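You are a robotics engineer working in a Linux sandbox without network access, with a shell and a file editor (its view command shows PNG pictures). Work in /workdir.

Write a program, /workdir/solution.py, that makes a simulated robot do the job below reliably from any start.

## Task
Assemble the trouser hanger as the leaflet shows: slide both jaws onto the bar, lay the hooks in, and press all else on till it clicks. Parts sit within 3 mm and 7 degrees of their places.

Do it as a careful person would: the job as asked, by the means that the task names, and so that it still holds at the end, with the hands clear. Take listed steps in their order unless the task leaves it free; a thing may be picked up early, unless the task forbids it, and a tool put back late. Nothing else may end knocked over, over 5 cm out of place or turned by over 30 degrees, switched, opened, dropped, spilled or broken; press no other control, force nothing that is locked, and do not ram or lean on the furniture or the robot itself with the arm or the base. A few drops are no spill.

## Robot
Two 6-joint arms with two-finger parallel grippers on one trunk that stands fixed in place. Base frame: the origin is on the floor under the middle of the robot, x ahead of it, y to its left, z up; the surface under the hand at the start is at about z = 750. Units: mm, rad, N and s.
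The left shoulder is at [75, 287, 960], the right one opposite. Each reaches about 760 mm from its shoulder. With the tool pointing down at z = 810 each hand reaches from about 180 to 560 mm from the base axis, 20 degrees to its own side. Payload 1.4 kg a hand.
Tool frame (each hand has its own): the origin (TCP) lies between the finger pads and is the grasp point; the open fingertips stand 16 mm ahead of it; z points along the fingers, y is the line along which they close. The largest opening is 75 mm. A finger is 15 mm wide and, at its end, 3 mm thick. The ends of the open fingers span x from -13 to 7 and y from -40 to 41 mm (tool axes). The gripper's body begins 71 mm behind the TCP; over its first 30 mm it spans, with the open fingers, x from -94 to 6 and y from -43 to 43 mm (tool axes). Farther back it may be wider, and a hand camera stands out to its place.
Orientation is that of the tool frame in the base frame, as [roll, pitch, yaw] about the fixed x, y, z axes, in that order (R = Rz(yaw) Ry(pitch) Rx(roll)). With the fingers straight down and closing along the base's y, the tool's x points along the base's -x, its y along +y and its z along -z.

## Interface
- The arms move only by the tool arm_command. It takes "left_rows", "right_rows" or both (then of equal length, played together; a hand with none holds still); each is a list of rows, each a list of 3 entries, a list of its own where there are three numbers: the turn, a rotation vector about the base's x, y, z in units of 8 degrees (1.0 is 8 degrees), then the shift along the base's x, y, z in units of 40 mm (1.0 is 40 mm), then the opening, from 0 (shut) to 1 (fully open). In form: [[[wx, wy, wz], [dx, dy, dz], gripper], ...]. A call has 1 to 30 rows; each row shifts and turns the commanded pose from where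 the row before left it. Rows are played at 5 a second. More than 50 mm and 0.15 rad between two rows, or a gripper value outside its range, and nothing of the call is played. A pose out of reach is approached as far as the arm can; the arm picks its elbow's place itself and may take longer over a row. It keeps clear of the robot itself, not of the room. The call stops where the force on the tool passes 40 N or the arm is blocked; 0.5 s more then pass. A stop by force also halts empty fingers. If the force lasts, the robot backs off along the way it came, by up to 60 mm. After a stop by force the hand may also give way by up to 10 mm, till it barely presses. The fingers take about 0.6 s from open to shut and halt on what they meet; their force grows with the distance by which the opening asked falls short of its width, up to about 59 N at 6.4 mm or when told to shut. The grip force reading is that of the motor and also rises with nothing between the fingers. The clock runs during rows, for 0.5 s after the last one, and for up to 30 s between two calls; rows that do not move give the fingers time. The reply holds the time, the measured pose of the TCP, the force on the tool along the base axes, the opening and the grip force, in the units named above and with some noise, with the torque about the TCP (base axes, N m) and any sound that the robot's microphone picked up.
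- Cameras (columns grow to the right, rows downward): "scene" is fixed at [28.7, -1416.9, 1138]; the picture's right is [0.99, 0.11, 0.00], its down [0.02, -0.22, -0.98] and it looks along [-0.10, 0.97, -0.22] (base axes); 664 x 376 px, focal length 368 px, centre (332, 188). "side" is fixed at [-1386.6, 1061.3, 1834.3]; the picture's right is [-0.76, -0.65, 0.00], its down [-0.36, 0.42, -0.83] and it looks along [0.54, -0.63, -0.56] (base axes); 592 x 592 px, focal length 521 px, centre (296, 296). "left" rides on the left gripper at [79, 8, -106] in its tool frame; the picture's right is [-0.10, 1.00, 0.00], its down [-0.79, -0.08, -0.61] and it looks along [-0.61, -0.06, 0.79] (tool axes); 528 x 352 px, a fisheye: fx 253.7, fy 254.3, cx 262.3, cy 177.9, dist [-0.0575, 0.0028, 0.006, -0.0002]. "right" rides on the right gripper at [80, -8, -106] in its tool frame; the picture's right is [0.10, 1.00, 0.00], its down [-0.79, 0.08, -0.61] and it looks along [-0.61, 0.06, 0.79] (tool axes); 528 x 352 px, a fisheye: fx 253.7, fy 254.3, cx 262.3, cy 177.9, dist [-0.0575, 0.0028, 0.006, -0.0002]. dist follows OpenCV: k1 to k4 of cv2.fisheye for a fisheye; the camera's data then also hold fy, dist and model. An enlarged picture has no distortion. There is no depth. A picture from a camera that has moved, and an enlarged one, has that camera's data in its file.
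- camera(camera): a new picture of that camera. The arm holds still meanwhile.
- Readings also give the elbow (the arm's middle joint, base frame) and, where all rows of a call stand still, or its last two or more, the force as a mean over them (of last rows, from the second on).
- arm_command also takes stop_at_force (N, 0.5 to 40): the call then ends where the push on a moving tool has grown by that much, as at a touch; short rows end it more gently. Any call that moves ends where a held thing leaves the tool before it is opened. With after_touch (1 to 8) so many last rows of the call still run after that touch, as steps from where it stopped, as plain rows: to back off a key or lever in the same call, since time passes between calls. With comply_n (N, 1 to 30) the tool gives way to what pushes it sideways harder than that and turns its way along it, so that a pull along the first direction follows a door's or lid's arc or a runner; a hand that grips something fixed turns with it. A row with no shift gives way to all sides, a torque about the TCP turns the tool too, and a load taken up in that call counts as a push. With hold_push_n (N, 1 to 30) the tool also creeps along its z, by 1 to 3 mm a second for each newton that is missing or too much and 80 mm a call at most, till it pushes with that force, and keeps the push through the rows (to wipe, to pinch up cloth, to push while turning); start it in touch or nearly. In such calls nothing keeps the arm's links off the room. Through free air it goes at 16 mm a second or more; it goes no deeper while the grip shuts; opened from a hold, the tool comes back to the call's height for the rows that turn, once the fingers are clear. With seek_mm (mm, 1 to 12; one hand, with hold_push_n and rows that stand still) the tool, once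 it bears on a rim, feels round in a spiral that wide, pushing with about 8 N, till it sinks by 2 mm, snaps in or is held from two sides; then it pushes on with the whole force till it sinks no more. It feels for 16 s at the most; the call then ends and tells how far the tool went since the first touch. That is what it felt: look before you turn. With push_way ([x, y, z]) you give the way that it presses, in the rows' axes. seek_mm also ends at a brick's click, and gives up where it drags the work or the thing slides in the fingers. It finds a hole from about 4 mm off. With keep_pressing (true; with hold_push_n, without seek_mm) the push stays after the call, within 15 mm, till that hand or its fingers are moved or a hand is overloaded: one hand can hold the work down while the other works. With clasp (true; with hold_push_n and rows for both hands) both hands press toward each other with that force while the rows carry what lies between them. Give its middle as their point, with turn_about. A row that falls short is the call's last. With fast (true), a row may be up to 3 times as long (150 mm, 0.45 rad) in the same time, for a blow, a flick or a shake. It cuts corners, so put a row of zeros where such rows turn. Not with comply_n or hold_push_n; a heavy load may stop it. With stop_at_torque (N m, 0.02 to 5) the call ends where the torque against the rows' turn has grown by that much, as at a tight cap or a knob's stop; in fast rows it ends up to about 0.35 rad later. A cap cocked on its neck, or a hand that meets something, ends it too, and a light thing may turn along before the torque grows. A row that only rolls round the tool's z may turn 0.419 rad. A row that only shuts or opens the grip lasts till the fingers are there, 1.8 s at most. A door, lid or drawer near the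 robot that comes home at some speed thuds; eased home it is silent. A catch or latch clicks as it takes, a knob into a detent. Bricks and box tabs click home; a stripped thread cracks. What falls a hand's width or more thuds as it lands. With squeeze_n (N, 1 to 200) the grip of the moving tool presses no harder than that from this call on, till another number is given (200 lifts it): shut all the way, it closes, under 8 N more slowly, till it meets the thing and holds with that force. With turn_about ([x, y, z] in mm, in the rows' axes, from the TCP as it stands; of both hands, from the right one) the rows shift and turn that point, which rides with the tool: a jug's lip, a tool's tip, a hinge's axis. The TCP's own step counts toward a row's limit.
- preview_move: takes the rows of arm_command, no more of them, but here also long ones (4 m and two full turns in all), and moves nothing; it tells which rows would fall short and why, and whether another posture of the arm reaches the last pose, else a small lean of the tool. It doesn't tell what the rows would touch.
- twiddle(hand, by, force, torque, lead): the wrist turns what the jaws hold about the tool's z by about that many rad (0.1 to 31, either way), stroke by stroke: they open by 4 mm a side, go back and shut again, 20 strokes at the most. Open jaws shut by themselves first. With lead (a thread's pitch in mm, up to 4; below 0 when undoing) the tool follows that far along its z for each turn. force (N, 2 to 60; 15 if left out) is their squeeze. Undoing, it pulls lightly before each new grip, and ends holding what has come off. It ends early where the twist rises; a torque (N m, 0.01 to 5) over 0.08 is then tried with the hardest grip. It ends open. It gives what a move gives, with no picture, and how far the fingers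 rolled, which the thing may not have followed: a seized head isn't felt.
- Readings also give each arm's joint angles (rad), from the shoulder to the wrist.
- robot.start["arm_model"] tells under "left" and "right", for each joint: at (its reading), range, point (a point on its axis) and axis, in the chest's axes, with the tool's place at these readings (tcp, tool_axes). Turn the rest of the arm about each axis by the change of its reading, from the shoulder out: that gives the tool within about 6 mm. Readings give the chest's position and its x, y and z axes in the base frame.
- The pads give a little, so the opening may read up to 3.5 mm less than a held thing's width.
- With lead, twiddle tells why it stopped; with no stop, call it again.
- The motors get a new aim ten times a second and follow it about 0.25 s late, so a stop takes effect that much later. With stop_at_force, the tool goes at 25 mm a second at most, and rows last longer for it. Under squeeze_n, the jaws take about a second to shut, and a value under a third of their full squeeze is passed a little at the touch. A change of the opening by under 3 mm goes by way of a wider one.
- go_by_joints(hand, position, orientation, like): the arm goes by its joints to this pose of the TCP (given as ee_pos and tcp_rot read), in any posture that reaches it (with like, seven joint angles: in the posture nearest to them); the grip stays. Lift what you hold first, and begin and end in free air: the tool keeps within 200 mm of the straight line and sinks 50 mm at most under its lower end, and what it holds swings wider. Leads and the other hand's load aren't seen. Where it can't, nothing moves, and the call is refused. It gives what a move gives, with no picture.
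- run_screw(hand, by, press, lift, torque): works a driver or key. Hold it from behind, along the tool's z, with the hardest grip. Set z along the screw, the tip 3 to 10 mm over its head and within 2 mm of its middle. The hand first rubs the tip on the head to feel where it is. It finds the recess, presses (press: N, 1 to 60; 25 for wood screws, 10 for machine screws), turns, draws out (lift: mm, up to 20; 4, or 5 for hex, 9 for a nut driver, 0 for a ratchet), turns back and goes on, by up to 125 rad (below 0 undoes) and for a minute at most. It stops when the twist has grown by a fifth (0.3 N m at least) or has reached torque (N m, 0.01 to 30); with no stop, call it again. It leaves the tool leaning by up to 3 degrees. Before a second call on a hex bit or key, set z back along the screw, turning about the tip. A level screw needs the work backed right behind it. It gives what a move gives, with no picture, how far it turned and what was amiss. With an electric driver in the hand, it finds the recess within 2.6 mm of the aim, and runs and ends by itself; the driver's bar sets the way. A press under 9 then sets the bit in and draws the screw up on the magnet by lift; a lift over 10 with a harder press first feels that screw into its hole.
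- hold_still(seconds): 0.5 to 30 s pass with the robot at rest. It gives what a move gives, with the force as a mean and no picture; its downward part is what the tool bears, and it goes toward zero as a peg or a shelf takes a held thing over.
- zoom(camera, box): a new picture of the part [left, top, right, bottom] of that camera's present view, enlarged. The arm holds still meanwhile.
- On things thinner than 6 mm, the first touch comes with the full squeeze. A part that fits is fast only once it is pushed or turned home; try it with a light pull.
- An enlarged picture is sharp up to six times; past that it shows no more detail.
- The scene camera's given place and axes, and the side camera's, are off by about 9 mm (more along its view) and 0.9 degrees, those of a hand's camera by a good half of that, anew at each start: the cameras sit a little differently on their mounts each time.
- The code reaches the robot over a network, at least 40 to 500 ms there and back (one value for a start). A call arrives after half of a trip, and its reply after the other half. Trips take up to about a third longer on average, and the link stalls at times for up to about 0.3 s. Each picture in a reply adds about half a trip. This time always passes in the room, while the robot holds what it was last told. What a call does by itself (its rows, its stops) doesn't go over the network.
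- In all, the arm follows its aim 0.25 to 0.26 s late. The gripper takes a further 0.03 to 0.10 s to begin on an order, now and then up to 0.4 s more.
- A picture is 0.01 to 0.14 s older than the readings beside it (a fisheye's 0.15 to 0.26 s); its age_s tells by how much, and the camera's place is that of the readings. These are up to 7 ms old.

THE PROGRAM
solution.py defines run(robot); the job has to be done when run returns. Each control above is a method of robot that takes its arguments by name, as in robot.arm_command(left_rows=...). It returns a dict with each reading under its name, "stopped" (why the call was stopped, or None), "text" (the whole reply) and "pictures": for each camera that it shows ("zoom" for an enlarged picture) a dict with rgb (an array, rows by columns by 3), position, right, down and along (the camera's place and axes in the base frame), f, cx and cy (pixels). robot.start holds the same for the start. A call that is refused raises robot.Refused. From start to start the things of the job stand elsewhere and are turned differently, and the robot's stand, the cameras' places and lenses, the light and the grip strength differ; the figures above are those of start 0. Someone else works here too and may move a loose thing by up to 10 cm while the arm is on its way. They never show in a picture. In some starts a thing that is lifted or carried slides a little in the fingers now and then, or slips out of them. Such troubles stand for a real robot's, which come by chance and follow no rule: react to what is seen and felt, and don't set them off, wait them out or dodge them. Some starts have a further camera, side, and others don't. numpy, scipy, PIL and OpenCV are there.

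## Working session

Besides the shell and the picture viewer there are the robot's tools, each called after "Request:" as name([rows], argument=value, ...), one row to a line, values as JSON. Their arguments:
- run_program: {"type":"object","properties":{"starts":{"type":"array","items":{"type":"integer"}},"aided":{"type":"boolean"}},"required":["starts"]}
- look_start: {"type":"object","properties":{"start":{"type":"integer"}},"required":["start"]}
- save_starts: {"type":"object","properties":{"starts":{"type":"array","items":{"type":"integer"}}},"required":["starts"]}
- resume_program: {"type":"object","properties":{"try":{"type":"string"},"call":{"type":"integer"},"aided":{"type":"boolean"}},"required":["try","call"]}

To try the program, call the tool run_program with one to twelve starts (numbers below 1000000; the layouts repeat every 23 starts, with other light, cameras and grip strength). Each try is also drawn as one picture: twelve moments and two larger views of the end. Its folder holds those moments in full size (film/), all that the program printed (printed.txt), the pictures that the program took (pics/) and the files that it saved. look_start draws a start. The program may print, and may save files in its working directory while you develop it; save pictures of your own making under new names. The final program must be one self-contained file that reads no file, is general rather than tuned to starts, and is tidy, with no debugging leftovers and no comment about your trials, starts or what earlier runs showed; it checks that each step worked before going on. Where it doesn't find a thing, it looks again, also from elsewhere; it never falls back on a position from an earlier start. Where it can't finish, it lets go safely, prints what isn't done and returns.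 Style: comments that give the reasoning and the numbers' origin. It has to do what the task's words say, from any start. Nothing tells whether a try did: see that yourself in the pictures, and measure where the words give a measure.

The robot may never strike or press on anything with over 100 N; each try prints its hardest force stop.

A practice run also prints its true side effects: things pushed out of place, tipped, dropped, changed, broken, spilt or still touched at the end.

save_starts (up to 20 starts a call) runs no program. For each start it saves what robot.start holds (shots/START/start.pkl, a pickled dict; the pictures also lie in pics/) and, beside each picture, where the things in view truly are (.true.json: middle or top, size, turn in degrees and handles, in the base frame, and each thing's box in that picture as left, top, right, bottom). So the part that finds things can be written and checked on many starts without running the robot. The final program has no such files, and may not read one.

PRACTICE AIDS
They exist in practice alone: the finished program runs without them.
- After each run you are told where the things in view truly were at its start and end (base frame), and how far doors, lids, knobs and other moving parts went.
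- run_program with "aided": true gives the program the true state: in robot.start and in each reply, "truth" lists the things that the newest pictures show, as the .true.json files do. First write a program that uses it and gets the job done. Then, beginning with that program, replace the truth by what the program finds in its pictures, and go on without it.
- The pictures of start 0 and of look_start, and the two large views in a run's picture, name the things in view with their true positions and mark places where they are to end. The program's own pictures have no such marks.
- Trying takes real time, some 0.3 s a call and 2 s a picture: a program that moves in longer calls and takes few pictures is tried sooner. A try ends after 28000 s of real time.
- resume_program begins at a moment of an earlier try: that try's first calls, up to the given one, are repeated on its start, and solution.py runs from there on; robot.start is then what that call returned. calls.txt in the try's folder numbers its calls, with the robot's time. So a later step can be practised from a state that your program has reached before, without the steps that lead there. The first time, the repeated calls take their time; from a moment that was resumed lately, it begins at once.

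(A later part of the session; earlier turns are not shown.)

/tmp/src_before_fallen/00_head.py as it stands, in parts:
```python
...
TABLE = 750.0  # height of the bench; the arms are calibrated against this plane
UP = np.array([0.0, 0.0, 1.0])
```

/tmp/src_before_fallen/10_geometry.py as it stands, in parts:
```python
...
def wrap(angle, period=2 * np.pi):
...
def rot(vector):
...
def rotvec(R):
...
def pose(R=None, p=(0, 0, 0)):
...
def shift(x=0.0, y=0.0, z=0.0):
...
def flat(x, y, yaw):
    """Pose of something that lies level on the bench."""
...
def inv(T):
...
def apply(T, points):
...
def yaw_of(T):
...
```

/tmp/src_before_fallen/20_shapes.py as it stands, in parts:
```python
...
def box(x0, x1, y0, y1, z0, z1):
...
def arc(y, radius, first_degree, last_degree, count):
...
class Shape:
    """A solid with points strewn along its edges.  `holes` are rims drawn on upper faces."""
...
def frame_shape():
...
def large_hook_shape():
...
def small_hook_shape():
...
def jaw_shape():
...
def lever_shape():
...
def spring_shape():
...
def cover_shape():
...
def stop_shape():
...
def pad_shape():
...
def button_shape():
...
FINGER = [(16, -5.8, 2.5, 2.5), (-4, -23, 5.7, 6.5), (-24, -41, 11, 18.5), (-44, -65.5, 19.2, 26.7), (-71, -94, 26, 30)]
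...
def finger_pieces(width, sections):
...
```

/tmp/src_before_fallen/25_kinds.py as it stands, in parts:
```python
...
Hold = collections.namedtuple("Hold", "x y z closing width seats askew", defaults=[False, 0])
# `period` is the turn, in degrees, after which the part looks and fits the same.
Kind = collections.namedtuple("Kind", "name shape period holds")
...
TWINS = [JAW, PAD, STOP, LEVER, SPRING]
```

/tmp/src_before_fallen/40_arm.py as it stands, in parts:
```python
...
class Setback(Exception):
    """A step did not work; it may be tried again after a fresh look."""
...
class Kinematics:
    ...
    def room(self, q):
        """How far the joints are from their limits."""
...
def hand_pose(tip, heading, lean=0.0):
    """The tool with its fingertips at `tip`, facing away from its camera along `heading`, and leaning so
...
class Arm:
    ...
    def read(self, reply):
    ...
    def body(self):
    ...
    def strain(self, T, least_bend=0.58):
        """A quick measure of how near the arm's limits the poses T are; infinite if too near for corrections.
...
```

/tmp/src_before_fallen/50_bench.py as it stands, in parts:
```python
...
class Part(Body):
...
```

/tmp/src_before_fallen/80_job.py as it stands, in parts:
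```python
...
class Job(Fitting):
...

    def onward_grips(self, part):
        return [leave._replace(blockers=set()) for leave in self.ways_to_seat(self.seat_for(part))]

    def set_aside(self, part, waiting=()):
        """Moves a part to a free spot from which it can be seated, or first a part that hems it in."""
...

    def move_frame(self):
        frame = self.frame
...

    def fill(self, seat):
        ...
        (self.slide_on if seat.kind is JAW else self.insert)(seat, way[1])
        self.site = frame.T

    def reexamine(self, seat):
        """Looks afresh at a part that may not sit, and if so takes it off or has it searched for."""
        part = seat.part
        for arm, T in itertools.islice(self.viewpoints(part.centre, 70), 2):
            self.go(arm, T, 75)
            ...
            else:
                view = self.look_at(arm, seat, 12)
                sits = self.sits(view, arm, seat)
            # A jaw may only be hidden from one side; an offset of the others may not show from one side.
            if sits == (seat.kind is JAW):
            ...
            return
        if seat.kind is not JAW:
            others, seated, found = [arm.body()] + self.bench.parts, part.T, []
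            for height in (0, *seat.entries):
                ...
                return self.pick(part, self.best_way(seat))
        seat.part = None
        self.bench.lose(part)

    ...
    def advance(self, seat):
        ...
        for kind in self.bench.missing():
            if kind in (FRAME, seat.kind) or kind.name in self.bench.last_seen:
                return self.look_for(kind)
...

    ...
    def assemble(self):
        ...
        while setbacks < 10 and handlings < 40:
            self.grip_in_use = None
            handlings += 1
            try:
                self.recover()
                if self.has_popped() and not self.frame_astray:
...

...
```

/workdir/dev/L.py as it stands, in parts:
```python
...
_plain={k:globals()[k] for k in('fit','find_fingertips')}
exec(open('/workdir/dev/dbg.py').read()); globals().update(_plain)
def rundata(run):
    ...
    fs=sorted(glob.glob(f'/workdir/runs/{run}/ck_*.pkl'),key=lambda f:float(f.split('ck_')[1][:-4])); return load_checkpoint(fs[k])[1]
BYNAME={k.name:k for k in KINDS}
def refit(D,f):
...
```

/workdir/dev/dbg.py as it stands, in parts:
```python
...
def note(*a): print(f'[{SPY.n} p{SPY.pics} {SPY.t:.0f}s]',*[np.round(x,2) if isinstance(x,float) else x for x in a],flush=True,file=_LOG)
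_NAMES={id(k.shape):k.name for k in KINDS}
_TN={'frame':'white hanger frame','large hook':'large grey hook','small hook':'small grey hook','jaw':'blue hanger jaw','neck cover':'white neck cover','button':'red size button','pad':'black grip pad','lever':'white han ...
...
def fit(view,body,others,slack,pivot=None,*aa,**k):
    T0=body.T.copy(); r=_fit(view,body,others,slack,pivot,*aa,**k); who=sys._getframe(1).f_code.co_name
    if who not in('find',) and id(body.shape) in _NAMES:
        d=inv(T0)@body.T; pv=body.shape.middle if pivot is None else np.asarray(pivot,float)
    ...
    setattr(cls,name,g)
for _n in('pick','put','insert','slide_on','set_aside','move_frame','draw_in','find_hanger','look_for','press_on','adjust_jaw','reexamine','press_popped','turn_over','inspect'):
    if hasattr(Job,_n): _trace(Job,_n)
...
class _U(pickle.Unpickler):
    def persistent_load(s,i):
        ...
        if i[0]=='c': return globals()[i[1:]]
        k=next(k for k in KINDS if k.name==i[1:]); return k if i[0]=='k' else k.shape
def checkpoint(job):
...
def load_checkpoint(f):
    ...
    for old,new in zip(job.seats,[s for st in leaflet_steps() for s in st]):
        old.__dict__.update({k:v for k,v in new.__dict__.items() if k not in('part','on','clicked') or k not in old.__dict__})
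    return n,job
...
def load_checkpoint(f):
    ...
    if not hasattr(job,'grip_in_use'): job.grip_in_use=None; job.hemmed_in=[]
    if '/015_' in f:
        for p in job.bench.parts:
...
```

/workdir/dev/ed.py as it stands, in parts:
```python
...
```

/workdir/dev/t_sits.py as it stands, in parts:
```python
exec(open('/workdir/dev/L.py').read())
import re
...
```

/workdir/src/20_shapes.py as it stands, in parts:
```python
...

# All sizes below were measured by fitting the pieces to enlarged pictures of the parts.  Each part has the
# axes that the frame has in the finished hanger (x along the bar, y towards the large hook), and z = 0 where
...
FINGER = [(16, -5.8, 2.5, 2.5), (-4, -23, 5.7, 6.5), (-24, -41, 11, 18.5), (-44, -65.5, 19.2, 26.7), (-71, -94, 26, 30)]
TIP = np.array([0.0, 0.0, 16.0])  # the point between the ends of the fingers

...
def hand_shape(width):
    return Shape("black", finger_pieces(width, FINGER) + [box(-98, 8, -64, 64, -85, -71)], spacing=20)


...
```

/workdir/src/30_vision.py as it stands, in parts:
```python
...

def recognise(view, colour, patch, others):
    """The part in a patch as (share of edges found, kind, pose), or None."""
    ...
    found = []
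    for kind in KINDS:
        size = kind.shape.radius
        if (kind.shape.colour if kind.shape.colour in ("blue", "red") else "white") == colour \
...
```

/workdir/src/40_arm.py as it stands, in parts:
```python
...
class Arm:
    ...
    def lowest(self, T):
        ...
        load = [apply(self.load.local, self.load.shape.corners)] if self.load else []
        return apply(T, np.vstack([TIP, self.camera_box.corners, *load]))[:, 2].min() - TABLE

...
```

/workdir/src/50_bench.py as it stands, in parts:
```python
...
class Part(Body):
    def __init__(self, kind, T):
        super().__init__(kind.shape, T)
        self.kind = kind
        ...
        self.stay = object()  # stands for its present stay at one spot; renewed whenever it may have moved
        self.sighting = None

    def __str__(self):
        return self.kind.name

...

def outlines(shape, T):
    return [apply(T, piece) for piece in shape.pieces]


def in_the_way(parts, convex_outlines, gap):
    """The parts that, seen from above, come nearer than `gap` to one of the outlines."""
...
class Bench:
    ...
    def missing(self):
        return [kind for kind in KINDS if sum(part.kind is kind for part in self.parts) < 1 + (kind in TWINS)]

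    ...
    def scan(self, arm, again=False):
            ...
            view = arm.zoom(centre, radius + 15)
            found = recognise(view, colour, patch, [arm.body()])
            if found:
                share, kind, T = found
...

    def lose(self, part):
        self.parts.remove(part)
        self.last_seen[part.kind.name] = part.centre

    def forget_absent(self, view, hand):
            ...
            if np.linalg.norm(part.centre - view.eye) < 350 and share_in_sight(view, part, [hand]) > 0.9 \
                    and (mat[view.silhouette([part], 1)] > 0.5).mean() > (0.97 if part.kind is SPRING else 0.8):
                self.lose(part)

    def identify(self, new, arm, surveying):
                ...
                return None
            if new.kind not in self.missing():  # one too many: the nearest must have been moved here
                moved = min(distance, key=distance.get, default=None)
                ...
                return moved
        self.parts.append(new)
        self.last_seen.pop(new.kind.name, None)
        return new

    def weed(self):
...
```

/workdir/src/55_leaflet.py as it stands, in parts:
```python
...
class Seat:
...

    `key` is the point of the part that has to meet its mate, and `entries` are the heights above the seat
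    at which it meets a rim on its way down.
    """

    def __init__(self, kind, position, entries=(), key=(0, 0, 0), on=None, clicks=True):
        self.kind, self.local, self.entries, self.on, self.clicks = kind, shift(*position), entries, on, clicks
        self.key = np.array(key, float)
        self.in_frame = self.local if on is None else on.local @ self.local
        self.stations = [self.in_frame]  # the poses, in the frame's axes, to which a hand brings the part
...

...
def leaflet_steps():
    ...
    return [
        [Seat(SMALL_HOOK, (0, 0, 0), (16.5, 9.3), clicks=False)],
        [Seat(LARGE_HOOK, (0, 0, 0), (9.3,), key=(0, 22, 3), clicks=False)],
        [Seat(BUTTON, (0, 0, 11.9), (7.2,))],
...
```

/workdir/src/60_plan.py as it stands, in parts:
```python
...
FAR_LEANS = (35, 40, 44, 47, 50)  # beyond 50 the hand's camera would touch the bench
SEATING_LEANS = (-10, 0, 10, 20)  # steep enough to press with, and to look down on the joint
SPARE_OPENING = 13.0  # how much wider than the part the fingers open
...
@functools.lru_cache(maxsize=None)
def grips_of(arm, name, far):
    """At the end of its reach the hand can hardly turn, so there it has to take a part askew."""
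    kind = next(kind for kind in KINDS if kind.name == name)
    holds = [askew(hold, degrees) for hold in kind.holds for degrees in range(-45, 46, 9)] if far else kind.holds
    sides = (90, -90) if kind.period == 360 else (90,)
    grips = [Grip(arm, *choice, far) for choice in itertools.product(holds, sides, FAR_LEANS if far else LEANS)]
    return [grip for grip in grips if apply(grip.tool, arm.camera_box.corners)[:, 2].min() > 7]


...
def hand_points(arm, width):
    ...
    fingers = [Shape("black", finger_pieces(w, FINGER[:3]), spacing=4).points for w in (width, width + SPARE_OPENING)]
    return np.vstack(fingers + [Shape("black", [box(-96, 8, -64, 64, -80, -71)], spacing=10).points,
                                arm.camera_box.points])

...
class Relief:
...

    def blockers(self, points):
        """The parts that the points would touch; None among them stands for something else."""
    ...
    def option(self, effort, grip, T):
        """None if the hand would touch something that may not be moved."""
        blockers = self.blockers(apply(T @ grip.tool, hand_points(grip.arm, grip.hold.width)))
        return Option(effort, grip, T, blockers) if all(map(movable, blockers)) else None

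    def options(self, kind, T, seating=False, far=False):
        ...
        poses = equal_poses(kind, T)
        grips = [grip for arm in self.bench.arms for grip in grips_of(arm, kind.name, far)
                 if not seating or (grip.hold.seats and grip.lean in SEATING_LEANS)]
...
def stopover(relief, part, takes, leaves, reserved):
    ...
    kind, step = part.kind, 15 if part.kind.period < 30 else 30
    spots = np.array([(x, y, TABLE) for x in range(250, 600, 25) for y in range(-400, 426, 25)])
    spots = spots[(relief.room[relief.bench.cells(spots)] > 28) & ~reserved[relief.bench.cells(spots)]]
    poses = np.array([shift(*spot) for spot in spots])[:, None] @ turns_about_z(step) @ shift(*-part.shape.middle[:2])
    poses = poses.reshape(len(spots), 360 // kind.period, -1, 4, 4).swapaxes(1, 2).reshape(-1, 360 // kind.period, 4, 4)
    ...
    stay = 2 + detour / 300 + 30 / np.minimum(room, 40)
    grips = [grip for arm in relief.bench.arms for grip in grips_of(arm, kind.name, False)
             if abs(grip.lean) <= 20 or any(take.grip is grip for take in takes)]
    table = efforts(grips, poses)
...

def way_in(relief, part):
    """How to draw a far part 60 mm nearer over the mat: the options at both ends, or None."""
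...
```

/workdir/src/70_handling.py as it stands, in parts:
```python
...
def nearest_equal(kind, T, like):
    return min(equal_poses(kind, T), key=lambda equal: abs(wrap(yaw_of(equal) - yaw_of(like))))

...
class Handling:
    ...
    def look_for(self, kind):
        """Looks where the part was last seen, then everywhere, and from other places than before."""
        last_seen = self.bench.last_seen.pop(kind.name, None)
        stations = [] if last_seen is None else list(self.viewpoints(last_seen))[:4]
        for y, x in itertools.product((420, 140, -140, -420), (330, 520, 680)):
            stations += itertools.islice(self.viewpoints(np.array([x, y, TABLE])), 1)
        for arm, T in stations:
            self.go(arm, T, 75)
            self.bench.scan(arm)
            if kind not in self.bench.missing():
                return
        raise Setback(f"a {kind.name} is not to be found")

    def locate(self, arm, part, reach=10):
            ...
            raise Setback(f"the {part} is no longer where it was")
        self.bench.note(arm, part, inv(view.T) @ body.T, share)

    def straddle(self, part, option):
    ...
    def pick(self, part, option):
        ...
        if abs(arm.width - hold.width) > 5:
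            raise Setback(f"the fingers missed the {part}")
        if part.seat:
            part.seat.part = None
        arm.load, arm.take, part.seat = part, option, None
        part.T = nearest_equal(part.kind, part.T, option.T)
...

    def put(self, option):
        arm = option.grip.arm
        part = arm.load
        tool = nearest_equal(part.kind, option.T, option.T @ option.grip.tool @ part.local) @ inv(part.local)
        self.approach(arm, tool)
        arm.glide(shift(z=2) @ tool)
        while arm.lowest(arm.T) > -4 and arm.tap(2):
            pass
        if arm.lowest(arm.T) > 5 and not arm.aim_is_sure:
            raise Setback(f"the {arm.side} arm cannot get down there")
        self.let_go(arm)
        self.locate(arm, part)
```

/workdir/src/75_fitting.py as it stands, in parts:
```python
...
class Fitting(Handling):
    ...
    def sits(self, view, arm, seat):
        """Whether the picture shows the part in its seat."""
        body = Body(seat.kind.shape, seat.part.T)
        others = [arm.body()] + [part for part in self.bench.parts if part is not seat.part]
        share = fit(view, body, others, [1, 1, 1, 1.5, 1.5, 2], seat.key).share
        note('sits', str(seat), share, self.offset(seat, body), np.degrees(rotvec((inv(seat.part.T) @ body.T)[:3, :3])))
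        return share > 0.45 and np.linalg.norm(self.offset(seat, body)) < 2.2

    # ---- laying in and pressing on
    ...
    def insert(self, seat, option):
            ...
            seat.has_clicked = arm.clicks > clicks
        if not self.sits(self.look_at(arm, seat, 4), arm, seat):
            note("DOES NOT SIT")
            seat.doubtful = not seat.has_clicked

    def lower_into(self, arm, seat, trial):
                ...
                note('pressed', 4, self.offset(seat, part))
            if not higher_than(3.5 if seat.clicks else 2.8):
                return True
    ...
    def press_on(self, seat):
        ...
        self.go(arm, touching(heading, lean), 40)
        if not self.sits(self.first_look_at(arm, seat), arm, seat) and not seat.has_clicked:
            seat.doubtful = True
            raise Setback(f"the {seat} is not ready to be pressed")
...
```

```bash
cd /workdir && python3 - <<'E'
exec(open('dev/ed.py').read())
s=open('src/25_kinds.py').read()
head=s[:s.index('# `period` is the turn')]
open('src/25_kinds.py','w').write(head+'''

class Kind:
    """`period` is the turn, in degrees, after which the part looks and fits the same."""

    def __init__(self, name, count, shape, period, holds):
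        self.name, self.count, self.shape, self.period, self.holds = name, count, shape, period, holds
        self.upright = self

    def __str__(self):
        return self.name


class Fallen(Kind):
    """A kind of part that has fallen over by a quarter turn about its x (0) or y (1) axis.
    Its hold closes along that axis, so that the hand can turn it back."""

    def __init__(self, kind, axis, how):
        turn = pose(rot(np.eye(3)[axis] * np.pi / 2))
        size = np.abs(apply(turn, kind.shape.high - kind.shape.low))
        fall = shift(z=size[2] / 2) @ turn @ shift(*-kind.shape.middle)
        shape = Shape(kind.shape.colour, outlines(kind.shape, fall), fillet=kind.shape.fillet)
        hold = Hold(0, 0, max(size[2] / 2 - 4, 3), 90 * axis, round(size[axis]))
        super().__init__(f"{kind.upright} {how}", 0, shape, 360 if kind.upright is kind else 180, [hold])
        self.upright, self.axis = kind.upright, np.eye(3)[axis]


def fallen_kinds(kind, axis):
    on_end = Fallen(kind, axis, "on end")
    return [on_end, Fallen(on_end, axis, "on its back"), Fallen(kind, 1 - axis, "on its side")]


def ring_holds(y, radius, band_degrees):
    across = [Hold(0, y, 3, closing, 2 * radius + 8, closing == 0) for closing in (0, -18, -36)]
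    return across + [Hold(*arc(y, radius, degrees, degrees, 1)[0], 3, degrees, 8) for degrees in band_degrees]


FRAME = Kind("frame", 1, frame_shape(), 360, [Hold(0, 27, 3, 0, 28)] + [Hold(x, 0, 3, 90, 16) for x in (-68, 68)])
SMALL_HOOK = Kind("small hook", 1, small_hook_shape(), 360, ring_holds(-46, 14, ()) + [Hold(0, -10, 3, 0, 14)])
LARGE_HOOK = Kind("large hook", 1, large_hook_shape(), 360,
                  ring_holds(88, 24, range(30, 180, 30)) + [Hold(0, 37, 3, 0, 7)])
BUTTON = Kind("button", 1, button_shape(), 15, [Hold(0, 0, 3.5, 0, 22, True)])
COVER = Kind("neck cover", 1, cover_shape(), 180, [Hold(0, 0, 4.5, 0, 35, True), Hold(0, 0, 4.5, 90, 27)])
JAW = Kind("jaw", 2, jaw_shape(), 360, [Hold(0, 0, 11.5, 0, 36, True), Hold(0, 0, 5, 90, 20)])
PAD = Kind("pad", 2, pad_shape(), 180, [Hold(0, 0, 3.3, 0, 22, True), Hold(0, 0, 2.5, 90, 14, False)])
STOP = Kind("end stop", 2, stop_shape(), 180, [Hold(0, 0, 5, 90, 20, True), Hold(0, 0, 5, 0, 16)])
LEVER = Kind("lever", 2, lever_shape(), 360,
             [Hold(0, -25, 2, 0, 25, True), Hold(0, 13, 2, 0, 34), Hold(0, -50, 2, 0, 34)])
SPRING = Kind("spring", 2, spring_shape(), 180, [Hold(0, 0, 12, 0, 29, True), Hold(0, 0, 10, 90, 12)])
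KINDS = [FRAME, SMALL_HOOK, LARGE_HOOK, BUTTON, COVER, JAW, PAD, STOP, LEVER, SPRING]
FALLEN = fallen_kinds(SPRING, 0) + fallen_kinds(STOP, 1) + fallen_kinds(COVER, 0)  # the others are too flat to tip
''')
sub('50','''def outlines(shape, T):
    return [apply(T, piece) for piece in shape.pieces]


''','')
sub('20','''# All sizes below were''','''def outlines(shape, T):
    return [apply(T, piece) for piece in shape.pieces]


# All sizes below were''')
# vision
sub('30','def recognise(view, colour, patch, others):','def recognise(view, colour, patch, kinds, others):')
sub('30','    for kind in KINDS:\n        size','    for kind in kinds:\n        size')
# bench
sub('50','''        return [kind for kind in KINDS if sum(part.kind is kind for part in self.parts) < 1 + (kind in TWINS)]''',
'''        return [kind for kind in KINDS if sum(part.kind.upright is kind for part in self.parts) < kind.count]''')
sub('50','''            found = recognise(view, colour, patch, [arm.body()])
''','''            fallen = [] if again else [kind for kind in FALLEN if kind.upright in self.missing()]
            found = recognise(view, colour, patch, KINDS + fallen, [arm.body()])
''')
sub('50','''        self.last_seen[part.kind.name] = part.centre
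''','''        self.last_seen[part.kind.upright] = part.centre
''')
sub('50','(0.97 if part.kind is SPRING else 0.8)','(0.97 if part.kind.upright is SPRING else 0.8)')
sub('50','if new.kind not in self.missing():','if new.kind.upright not in self.missing():')
sub('50','''        self.parts.append(new)
        self.last_seen.pop(new.kind.name, None)
        return new
''','''        return self.add(new)

    def add(self, part):
        self.parts.append(part)
        if part.kind.upright not in self.missing():
            self.last_seen.pop(part.kind.upright, None)
        return part
''')
sub('60','''def grips_of(arm, name, far):
    """At the end of its reach the hand can hardly turn, so there it has to take a part askew."""
    kind = next(kind for kind in KINDS if kind.name == name)
''','''def grips_of(arm, kind, far):
    """At the end of its reach the hand can hardly turn, so there it has to take a part askew."""
''')
sub('60','grips_of(arm, kind.name, far)','grips_of(arm, kind, far)')
sub('60','grips_of(arm, kind.name, False)','grips_of(arm, kind, False)')
sub('55','(8.5,))','(8.5, 4.7))')
s=open('dev/dbg.py').read()
s=s.replace("_NAMES={id(k.shape):k.name for k in KINDS}","_NAMES={id(k.shape):k.name for k in KINDS+FALLEN}").replace("k=next(k for k in KINDS if","k=next(k for k in KINDS+FALLEN if")
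s=s.replace("    if '/015_' in f:","    job.bench.last_seen={(next(x for x in KINDS if x.name==k) if isinstance(k,str) else k):v for k,v in job.bench.last_seen.items()}\n    if '/015_' in f:")
open('dev/dbg.py','w').write(s)
s=open('dev/L.py').read(); open('dev/L.py','w').write(s.replace("BYNAME={k.name:k for k in KINDS}","BYNAME={k.name:k for k in KINDS+FALLEN}"))
E
cat > /tmp/t.py <<'E'
exec(open('/workdir/dev/L.py').read())
for k in FALLEN: print(k,k.shape.low,k.shape.high,k.holds,k.period)
j=ck('025_start47',0); a=j.arms[0]; print(a.kin.low,a.kin.high)
for lean in (-40,-35,45):
    for r in (250,350,450,550):
        print(lean,r,[f'{float(a.strain(hand_pose((75+r*.9,287-r*.44,755),np.radians(h-26),np.radians(lean)))):.1f}' for h in range(-180,180,30)])
E
OMP_NUM_THREADS=1 python3 /tmp/t.py
```

```text
spring on end [-14.3  -10.43   0.  ] [14.3  10.43 12.  ] [Hold(x=0, y=0, z=3, closing=0, width=29, seats=False, askew=0)] 360
spring on its back [-14.3  -6.    0. ] [14.3   6.   20.85] [Hold(x=0, y=0, z=np.float64(6.425000000000001), closing=0, width=29, seats=False, askew=0)] 180
spring on its side [-10.43  -6.     0.  ] [10.43  6.   28.6 ] [Hold(x=0, y=0, z=np.float64(10.3), closing=90, width=12, seats=False, askew=0)] 360
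end stop on end [-7.15 -9.8   0.  ] [ 7.15  9.8  16.  ] [Hold(x=0, y=0, z=np.float64(4.0), closing=90, width=20, seats=False, askew=0)] 360
end stop on its back [-8.  -9.8 -0. ] [ 8.   9.8 14.3] [Hold(x=0, y=0, z=np.float64(3.1499999999999995), closing=90, width=20, seats=False, askew=0)] 180
end stop on its side [-8.   -7.15  0.  ] [ 8.    7.15 19.6 ] [Hold(x=0, y=0, z=np.float64(5.800000000000001), closing=0, width=16, seats=False, askew=0)] 360
neck cover on end [-17.5  -6.5   0. ] [17.5   6.5  26.94] [Hold(x=0, y=0, z=np.float64(9.47), closing=0, width=35, seats=False, askew=0)] 360
neck cover on its back [-17.5  -13.47   0.  ] [17.5  13.47 13.  ] [Hold(x=0, y=0, z=3, closing=0, width=35, seats=False, askew=0)] 180
neck cover on its side [ -6.5  -13.47   0.  ] [ 6.5  13.47 35.  ] [Hold(x=0, y=0, z=np.float64(13.5), closing=90, width=27, seats=False, askew=0)] 360
[-2.58 -1.54  0.03 -1.54  0.03 -2.06] [3.02 2.06 3.05 1.54 3.11 2.06]
-40 250 ['inf', 'inf', '2.1', '0.3', '0.5', '1.0', 'inf', '1.0', '0.4', '0.2', '0.4', 'inf']
-40 350 ['inf', 'inf', '0.5', '0.3', 'inf', 'inf', 'inf', 'inf', 'inf', '0.3', '0.7', 'inf']
-40 450 ['inf', 'inf', '0.8', '3.0', 'inf', 'inf', 'inf', 'inf', 'inf', '2.4', '1.2', 'inf']
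-40 550 ['inf', 'inf', '2.1', 'inf', 'inf', 'inf', 'inf', 'inf', 'inf', 'inf', 'inf', 'inf']
-35 250 ['inf', 'inf', '2.1', '0.2', '0.4', '0.7', '0.9', '0.6', '0.4', '0.2', '0.4', 'inf']
-35 350 ['inf', 'inf', '0.6', '0.3', '1.5', 'inf', 'inf', 'inf', '1.2', '0.3', '0.8', 'inf']
-35 450 ['inf', 'inf', '0.9', '2.1', 'inf', 'inf', 'inf', 'inf', 'inf', '1.7', '1.3', 'inf']
-35 550 ['inf', 'inf', '2.3', 'inf', 'inf', 'inf', 'inf', 'inf', 'inf', 'inf', 'inf', 'inf']
45 250 ['inf', 'inf', 'inf', 'inf', '0.4', '2.2', 'inf', 'inf', 'inf', 'inf', 'inf', 'inf']
45 350 ['inf', 'inf', 'inf', '1.4', '0.3', '0.4', '0.4', '0.3', '0.3', 'inf', 'inf', 'inf']
45 450 ['inf', 'inf', 'inf', '1.5', '0.3', '0.2', '0.2', '0.2', '0.2', '2.2', 'inf', 'inf']
45 550 ['inf', 'inf', 'inf', 'inf', '1.4', '0.2', '0.2', '0.2', '1.6', 'inf', 'inf', 'inf']
```

```bash
cd /workdir && python3 - <<'E'
exec(open('dev/ed.py').read())
sub('40','''        return apply(T, np.vstack([TIP, self.camera_box.corners, *load]))[:, 2].min() - TABLE''',
'''        return apply(T, np.vstack([TIP, PALM, self.camera_box.corners, *load]))[:, 2].min() - TABLE''')
sub('20','''TIP = np.array''','''PALM = box(-98, 8, -64, 64, -85, -71)
TIP = np.array''')
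sub('20','finger_pieces(width, FINGER) + [box(-98, 8, -64, 64, -85, -71)]','finger_pieces(width, FINGER) + [PALM]')
sub('60','''    return np.vstack(fingers + [Shape("black", [box(-96, 8, -64, 64, -80, -71)], spacing=10).points,
                                arm.camera_box.points])''','''    return np.vstack(fingers + [Shape("black", [PALM], spacing=10).points, arm.camera_box.points])''')
# bench
sub('50','''        self.sighting = None

    def __str__''','''        self.sighting = None
        self.propped = False  # it leans on another part

    def __str__''')
sub('50','''    def lose(self, part):''','''    def comb(self, arm, kind, place):
        """Searches round a place by edges alone, for a part that forms no patch of its own because it touches
        something or stands in front of it."""
        postures, others = [kind] + [k for k in FALLEN if k.upright is kind], [arm.body()] + self.parts
        on_mat = cv2.dilate(self.mat, np.ones((15, 15), np.uint8))
        view = arm.zoom(place, 125)
        view.image[view.silhouette(others, 3)] = np.median(view.image[likeness(view.image, "mat") > 0.5], axis=0)
        guesses, found = [], []
        for posture, x, y in itertools.product(postures, range(-80, 81, 40), range(-80, 81, 40)):
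            shape = posture.shape
            start = Body(shape, flat(place[0] + x, place[1] + y, 0) @ shift(*-shape.middle[:2]))
            score, T = best_of(search(view, start, [], 24, range(0, posture.period, 15), None, 6 / shape.radius ** 0.6))
            guesses.append((score * on_mat[self.cells(apply(T, [shape.middle]))][0], apply(T, shape.middle)))
        spots = [place]
        for _, spot in sorted(guesses, key=lambda guess: -guess[0]):
            if len(spots) < 5 and all(np.linalg.norm(spot - other) > 12 for other in spots):
                spots.append(spot)
        for spot in spots:
            view = arm.zoom(spot, kind.shape.radius + 20)
            for posture in postures:
                found += [(share, Part(posture, levelled(body.T, view.eye, body.shape.middle)))
                          for share, body in find(view, posture, spot, 14, others) if body.T[2, 3] < TABLE + 8]
                start = Body(posture.shape, shift(z=5) @ flat(*spot[:2], 0) @ shift(*-posture.shape.middle[:2]))
                share, body = find_propped(view, [start], others, 14, range(0, posture.period, 15))
                if in_the_way(self.parts, outlines(body.shape, body.T), 1):
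                    found.append((share - 0.12, Part(posture, body.T, propped=True)))  # a freer fit finds more edges
        twins = [part for part in self.parts if part.kind.upright is kind]
        found = [(share, part) for share, part in found
                 if share > 0.72 and all(np.linalg.norm(part.centre - twin.centre) > 15 for twin in twins)]
        note('comb', [(round(s, 2), str(p), p.propped, p.centre.round()) for s, p in sorted(found, key=lambda f: -f[0])[:4]])
        if found:
            self.add(best_of(found)[1])

    def lose(self, part):''')
sub('50','''    def __init__(self, kind, T):
        super''','''    def __init__(self, kind, T, propped=False):
        super''')
sub('50','self.propped = False  #','self.propped = propped  #')
# plan
sub('60','''SEATING_LEANS =''','''# Turning a fallen part up takes the hand from one of these leans to the other; the part's weight does the last
# 7 degrees.  Any further back, the fingers' slanting edges would lie on the bench.
TURNING_LEANS = (-38, 45)
SEATING_LEANS =''')
sub('60','''    return [grip for grip in grips if apply(grip.tool, arm.camera_box.corners)[:, 2].min() > 7]
''','''    grips += turning_grips(arm, kind) if isinstance(kind, Fallen) and not far else []
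    return [grip for grip in grips if apply(grip.tool, arm.camera_box.corners)[:, 2].min() > 7]


def turned_up(kind):
    return pose(rot(-np.radians(np.ptp(TURNING_LEANS)) * kind.axis)) @ shift(*-kind.shape.middle)


@functools.lru_cache(maxsize=None)
def turning_grips(arm, kind):
    """Those after whose turn the fingers still point downwards."""
    grips = [Grip(arm, *choice, False) for choice in itertools.product(kind.holds, (90, -90), TURNING_LEANS)]
    return [grip for grip in grips if (turned_up(kind) @ grip.tool)[2, 2] < 0]
''')
sub('60','''        blockers = self.blockers(apply(T @ grip.tool, hand_points(grip.arm, grip.hold.width)))
        return Option(effort, grip, T, blockers) if all(map(movable, blockers)) else None
''','''        points = apply(T @ grip.tool, hand_points(grip.arm, grip.hold.width))
        blockers = self.blockers(points) if points[:, 2].min() > TABLE - 1.5 else {None}
        return Option(effort, grip, T, blockers) if all(map(movable, blockers)) else None
''')
sub('60','''    spots = np.array([(x, y, TABLE) for x in range(250, 600, 25) for y in range(-400, 426, 25)])
    spots = spots[(relief.room[relief.bench.cells(spots)] > 28) & ~reserved[relief.bench.cells(spots)]]
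''','''    spots = relief.free_spots(reserved)
''')
sub('60','''    def blockers(self, points):''','''    def free_spots(self, reserved):
        spots = np.array([(x, y, TABLE) for x in range(250, 600, 25) for y in range(-400, 426, 25)])
        return spots[(self.room[self.bench.cells(spots)] > 28) & ~reserved[self.bench.cells(spots)]]

    def blockers(self, points):''')
sub('60','any(take.grip is grip for take in takes)]','any(option.grip is grip for option in takes + leaves)]')
sub('60','''def way_in(''','''def landing(relief, part, grip, reserved):
    """The option for putting a fallen part down, turned up by that grip, or None."""
    rest = turned_up(part.kind)
    lowest = min(apply(rest, part.shape.corners)[:, 2].min(), apply(rest @ grip.tool, TIP)[2] - 4.5)
    poses = np.vstack([shift(*spot - lowest * UP) @ turns_about_z(30) @ rest for spot in relief.free_spots(reserved)])
    costs = (grip.effort(poses) + np.linalg.norm(poses[:, :3, 3] - part.centre, axis=1) / 300
             + 40 / relief.room[relief.bench.cells(poses[:, :3, 3])])
    options = (relief.option(costs[k], grip, poses[k]) for k in np.argsort(costs) if costs[k] < np.inf)
    return next((option for option in options if option and not option.blockers), None)


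def way_in(''')
# handling
sub('70','''    return min(equal_poses(kind, T), key=lambda equal: abs(wrap(yaw_of(equal) - yaw_of(like))))''',
'''    return min(equal_poses(kind, T), key=lambda equal: np.linalg.norm((equal - like)[:3, :3]))''')
sub('70','''        last_seen = self.bench.last_seen.pop(kind.name, None)
        stations = [] if last_seen is None else list(self.viewpoints(last_seen))[:4]
        for y, x in itertools.product((420, 140, -140, -420), (330, 520, 680)):
            stations += itertools.islice(self.viewpoints(np.array([x, y, TABLE])), 1)
        for arm, T in stations:
            self.go(arm, T, 75)
            self.bench.scan(arm)
            if kind not in self.bench.missing():
                return
        raise Setback(f"a {kind.name} is not to be found")
''','''        self.searches[kind] += 1
        places = [(self.bench.last_seen[kind], 4)] if kind in self.bench.last_seen else []
        aside = 35 * (self.searches[kind] % 3 - 1)
        places += [(np.array([x, y + aside, TABLE]), 1) for y in (420, 140, -140, -420) for x in (330, 520, 680)]
        for place, count in places:
            for arm, T in itertools.islice(self.viewpoints(place), count):
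                self.go(arm, T, 75)
                self.bench.scan(arm)
                if kind in self.bench.missing() and (count > 1 or kind not in self.bench.last_seen):
                    self.bench.comb(arm, kind, place)
                if kind not in self.bench.missing():
                    return
        raise Setback(f"the {kind} is not to be found")
''')
sub('70','''        self.grip_in_use = None

    def park''','''        self.grip_in_use = None
        self.searches = collections.Counter()

    def park''')
sub('70','''        self.bench.note(arm, part, inv(view.T) @ body.T, share)
''','''        if part.propped:
            part.T = body.T
        else:
            self.bench.note(arm, part, inv(view.T) @ body.T, share)
''')
sub('70','''            raise Setback(f"the fingers missed the {part}")
''','''            if not part.seat and part.kind is not FRAME:
                self.bench.lose(part)
            raise Setback(f"the fingers missed the {part}")
''')
sub('70','arm.load, arm.take, part.seat = part, option, None','arm.load, arm.take, part.seat, part.propped = part, option, None, False')
sub('70','''    def put(self, option):
        arm = option.grip.arm
        part = arm.load
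''','''    def put(self, option):
        part = option.grip.arm.load
        self.set_down(option)
        self.locate(option.grip.arm, part)

    def set_down(self, option):
        arm = option.grip.arm
        part = arm.load
''')
sub('70','''        self.let_go(arm)
        self.locate(arm, part)''','''        self.let_go(arm)''')
# fitting
sub('75','''        """Whether the picture shows the part in its seat."""
        body = Body(seat.kind.shape, seat.part.T)
        others = [arm.body()] + [part for part in self.bench.parts if part is not seat.part]
        share = fit(view, body, others, [1, 1, 1, 1.5, 1.5, 2], seat.key).share
        note('sits', str(seat), share, self.offset(seat, body), np.degrees(rotvec((inv(seat.part.T) @ body.T)[:3, :3])))
        return share > 0.45 and np.linalg.norm(self.offset(seat, body)) < 2.2
''','''        """Whether the picture shows the part in its seat.  If it shows it perched nearby, that pose is noted."""
        part, seated = seat.part, self.base_of(seat).T @ seat.local
        others = [arm.body()] + [other for other in self.bench.parts if other is not part]
        body = Body(part.shape, seated)
        share = fit(view, body, others, [1, 1, 1, 1.5, 1.5, 2], seat.key).share
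        if share < 0.88:
            starts = [Body(part.shape, shift(z=height) @ seated) for height in (0, *seat.entries)]
            share, body = best_of([(share + 0.02, body), find_propped(view, starts, others, 10, range(-12, 13, 6))])
        note('sits', str(seat), share, self.offset(seat, body), np.degrees(rotvec((inv(seated) @ body.T)[:3, :3])))
        sits = share > 0.6 and np.linalg.norm(self.offset(seat, body)) < 2.8
        part.T = body.T if share > 0.8 and not sits else seated
        return sits
''')
sub('75','''        if not self.sits(self.look_at(arm, seat, 4), arm, seat):
            note("DOES NOT SIT")
            seat.doubtful = not seat.has_clicked
''','''        view = self.look_at(arm, seat, 4)
        seat.doubtful = not (seat.has_clicked or self.sits(view, arm, seat))
''')
sub('75','''        if not self.sits(self.first_look_at(arm, seat), arm, seat) and not seat.has_clicked:
''','''        view = self.first_look_at(arm, seat)
        if not (seat.has_clicked or self.sits(view, arm, seat)):
''')
sub('75','''            if not higher_than(3.5 if seat.clicks else 2.8):''','''            if not higher_than(seat.down):''')
sub('55','''    at which it meets a rim on its way down.
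''','''    at which it meets a rim on its way down.  Under `down` it is past them all, and only the click is missing.
''')
sub('55','''key=(0, 0, 0), on=None, clicks=True):
        self.kind, self.local, self.entries, self.on, self.clicks = kind, shift(*position), entries, on, clicks
        self.key = np.array(key, float)
''','''down=3.5, key=(0, 0, 0), on=None, clicks=True):
        self.kind, self.local, self.on, self.clicks = kind, shift(*position), on, clicks
        self.entries, self.down, self.key = entries, down, np.array(key, float)
''')
sub('55','(16.5, 9.3), clicks','(16.5, 9.3), 2.8, clicks')
sub('55','(9.3,), key','(9.3,), 2.8, key')
sub('55','(8.5, 4.7))','(8.5, 4.7), 1.6)')
# job
sub('80','''    def onward_grips(self, part):
''','''    def onward_grips(self, part):
        if isinstance(part.kind, Fallen):
            return [Option(0, grip, part.T, set()) for arm in self.arms for grip in turning_grips(arm, part.kind)]
''')
sub('80','''    def move_frame(self):''','''    def turn_up(self, part):
        """Gives a fallen part a quarter turn, or first moves it to where a hand can do that."""
        relief = Relief(self.bench, [part])
        way = direct_way(relief.options(part.kind, part.T), self.onward_grips(part))
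        leave = way and not way[0].blockers and landing(relief, part, way[0].grip, self.reserved())
        if not leave:
            return self.set_aside(part)
        self.pick(part, way[0])
        self.set_down(leave)
        self.bench.lose(part)  # the search for it shows how it has come to rest

    def move_frame(self):''')
s=open('src/80_job.py').read()
a=s.index("        if seat.kind is not JAW:\n            others, seated"); b=s.index("        seat.part = None\n        self.bench.lose(part)")
s=s[:a]+'''        if seat.kind is not JAW and not np.allclose(part.local, seat.local):
            seat.doubtful = True
            return self.pick(part, self.best_way(seat))
'''+s[b:]
s=s.replace('''                view = self.look_at(arm, seat, 12)
                sits = self.sits(view, arm, seat)
''','''                sits = self.sits(self.look_at(arm, seat, 12), arm, seat)
''')
s=s.replace('''            if kind in (FRAME, seat.kind) or kind.name in self.bench.last_seen:''','''            if kind in (FRAME, seat.kind) or (kind in self.bench.last_seen and self.searches[kind] < 6):''')
s=s.replace('''        self.site = frame.T
        if seat.part is None:
''','''        self.site = frame.T
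        fallen = [part for part in self.bench.parts if isinstance(part.kind, Fallen)]
        if fallen:
            self.turn_up(fallen[0])
        elif seat.part is None:
''')
open('src/80_job.py','w').write(s)
s=open('dev/dbg.py').read()
s=s.replace("'turn_over'","'turn_up','set_down'").replace("'pick','put',","'pick',").replace("    if '/015_' in f:","    if not hasattr(job,'searches'): job.searches=collections.Counter()\n    for p in job.bench.parts: p.__dict__.setdefault('propped',False)\n    if '/015_' in f:").replace("if k not in('part','on','clicked')","if k not in('part','on','has_clicked','doubtful')").replace("if who not in('find',)","if who not in('find','find_propped','<listcomp>')")
open('dev/dbg.py','w').write(s)
E
for r in 47 48 49 54; do grep CHECKPOINT runs/025_start$r/log.txt | awk '{print $6}' | tail -18 | tr '\n' ' '; echo; done; dev/lg 025_start54 | grep -m2 -B2 look_for; OMP_NUM_THREADS=1 python3 dev/ov.py 3 400 025_start49 282 283 025_start54 145;  python3 dev/names.py | head
```

```text
817 836 883 900 936 967 1003 1085 1091 1166 1236 1305 1373 1440 1507 1576 1641 1709 
519 545 584 635 677 718 743 746 807 818 892 947 998 1052 1104 1157 1208 1264 
512 553 592 617 665 693 732 735 803 849 895 941 987 1033 1079 1125 1171 1217 
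752 770 823 844 891 910 948 1011 1061 1113 1166 1218 1271 1324 1376 1428 1479 1530 
[479 p205] jaw [-118.61 -0.33 0.33] 0.15 0.94
[482 p206] jaw [-118.59 -0.3 0.16] 0.16 0.94
[482 p206] >> look_for spring
--
[1011 p372] fit sight_hanger frame 0.91/810 [-0.93 2.14 -1.99] [0.1 -1.3 -0. ]
[1011 p372] sits lever on the right 0.95 [0. -0. -0.02] [0.04 0.76 -0.03]
[1011 p372] >> look_for spring
undefined set()
unused {'os', 'run', 'json', '__str__', '__getattr__', 'truth', '_TN', 'persistent_id', 'persistent_load', '_'}
bad globals set()
long [601]
```

View /workdir/pics/v.png

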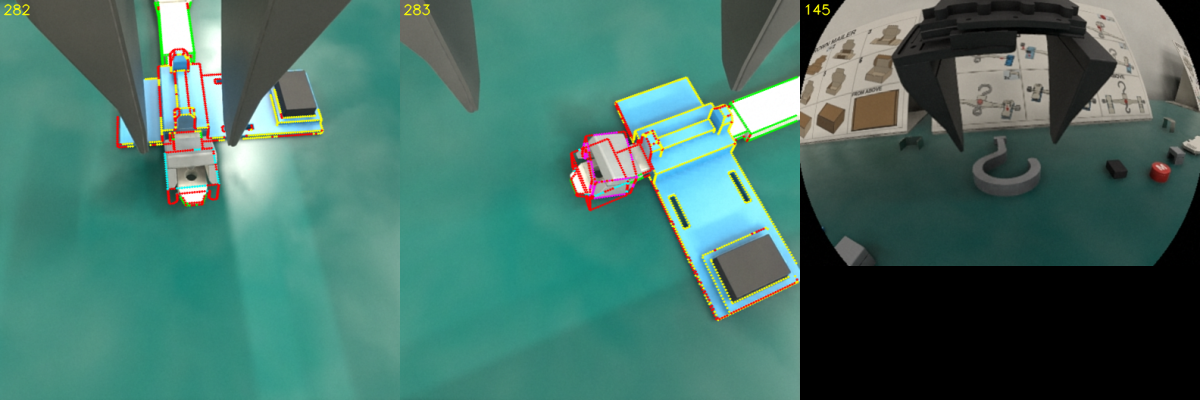

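```bash
cd /workdir && wc -l src/*.py && ls dev && ls runs | tail -30
```

```text
    17 src/00_head.py
    63 src/10_geometry.py
   201 src/20_shapes.py
    58 src/25_kinds.py
   321 src/30_vision.py
   380 src/40_arm.py
   258 src/50_bench.py
    44 src/55_leaflet.py
   272 src/60_plan.py
   212 src/70_handling.py
   311 src/75_fitting.py
   253 src/80_job.py
  2390 total
L.py
armerr.py
base0.py
base1.py
build.py
creep.py
creep2.py
dbg.py
ed.py
ev.py
exp_aim.py
head.py
kin.py
lay.py
lg
lib.py
measure.py
measure2.py
models0.py
mont.py
names.py
off.py
ov.py
par.json
par_new.json
plansim.py
plot.py
pu.py
pulses23.npy
show.py
st.py
t_body.py
t_collect.py
t_noise.py
t_sits.py
t_survey.py
track.py
vis.py
wide.py
021_start1
022_start0
022_start1
022_start2
022_start3
023_start23
023_start24
023_start25
023_start26
023_start27
023_start28
023_start29
023_start30
023_start31
023_start32
023_start33
023_start34
024_start26
025_start46
025_start47
025_start48
025_start49
025_start50
025_start51
025_start52
025_start53
025_start54
025_start55
025_start56
025_start57
```

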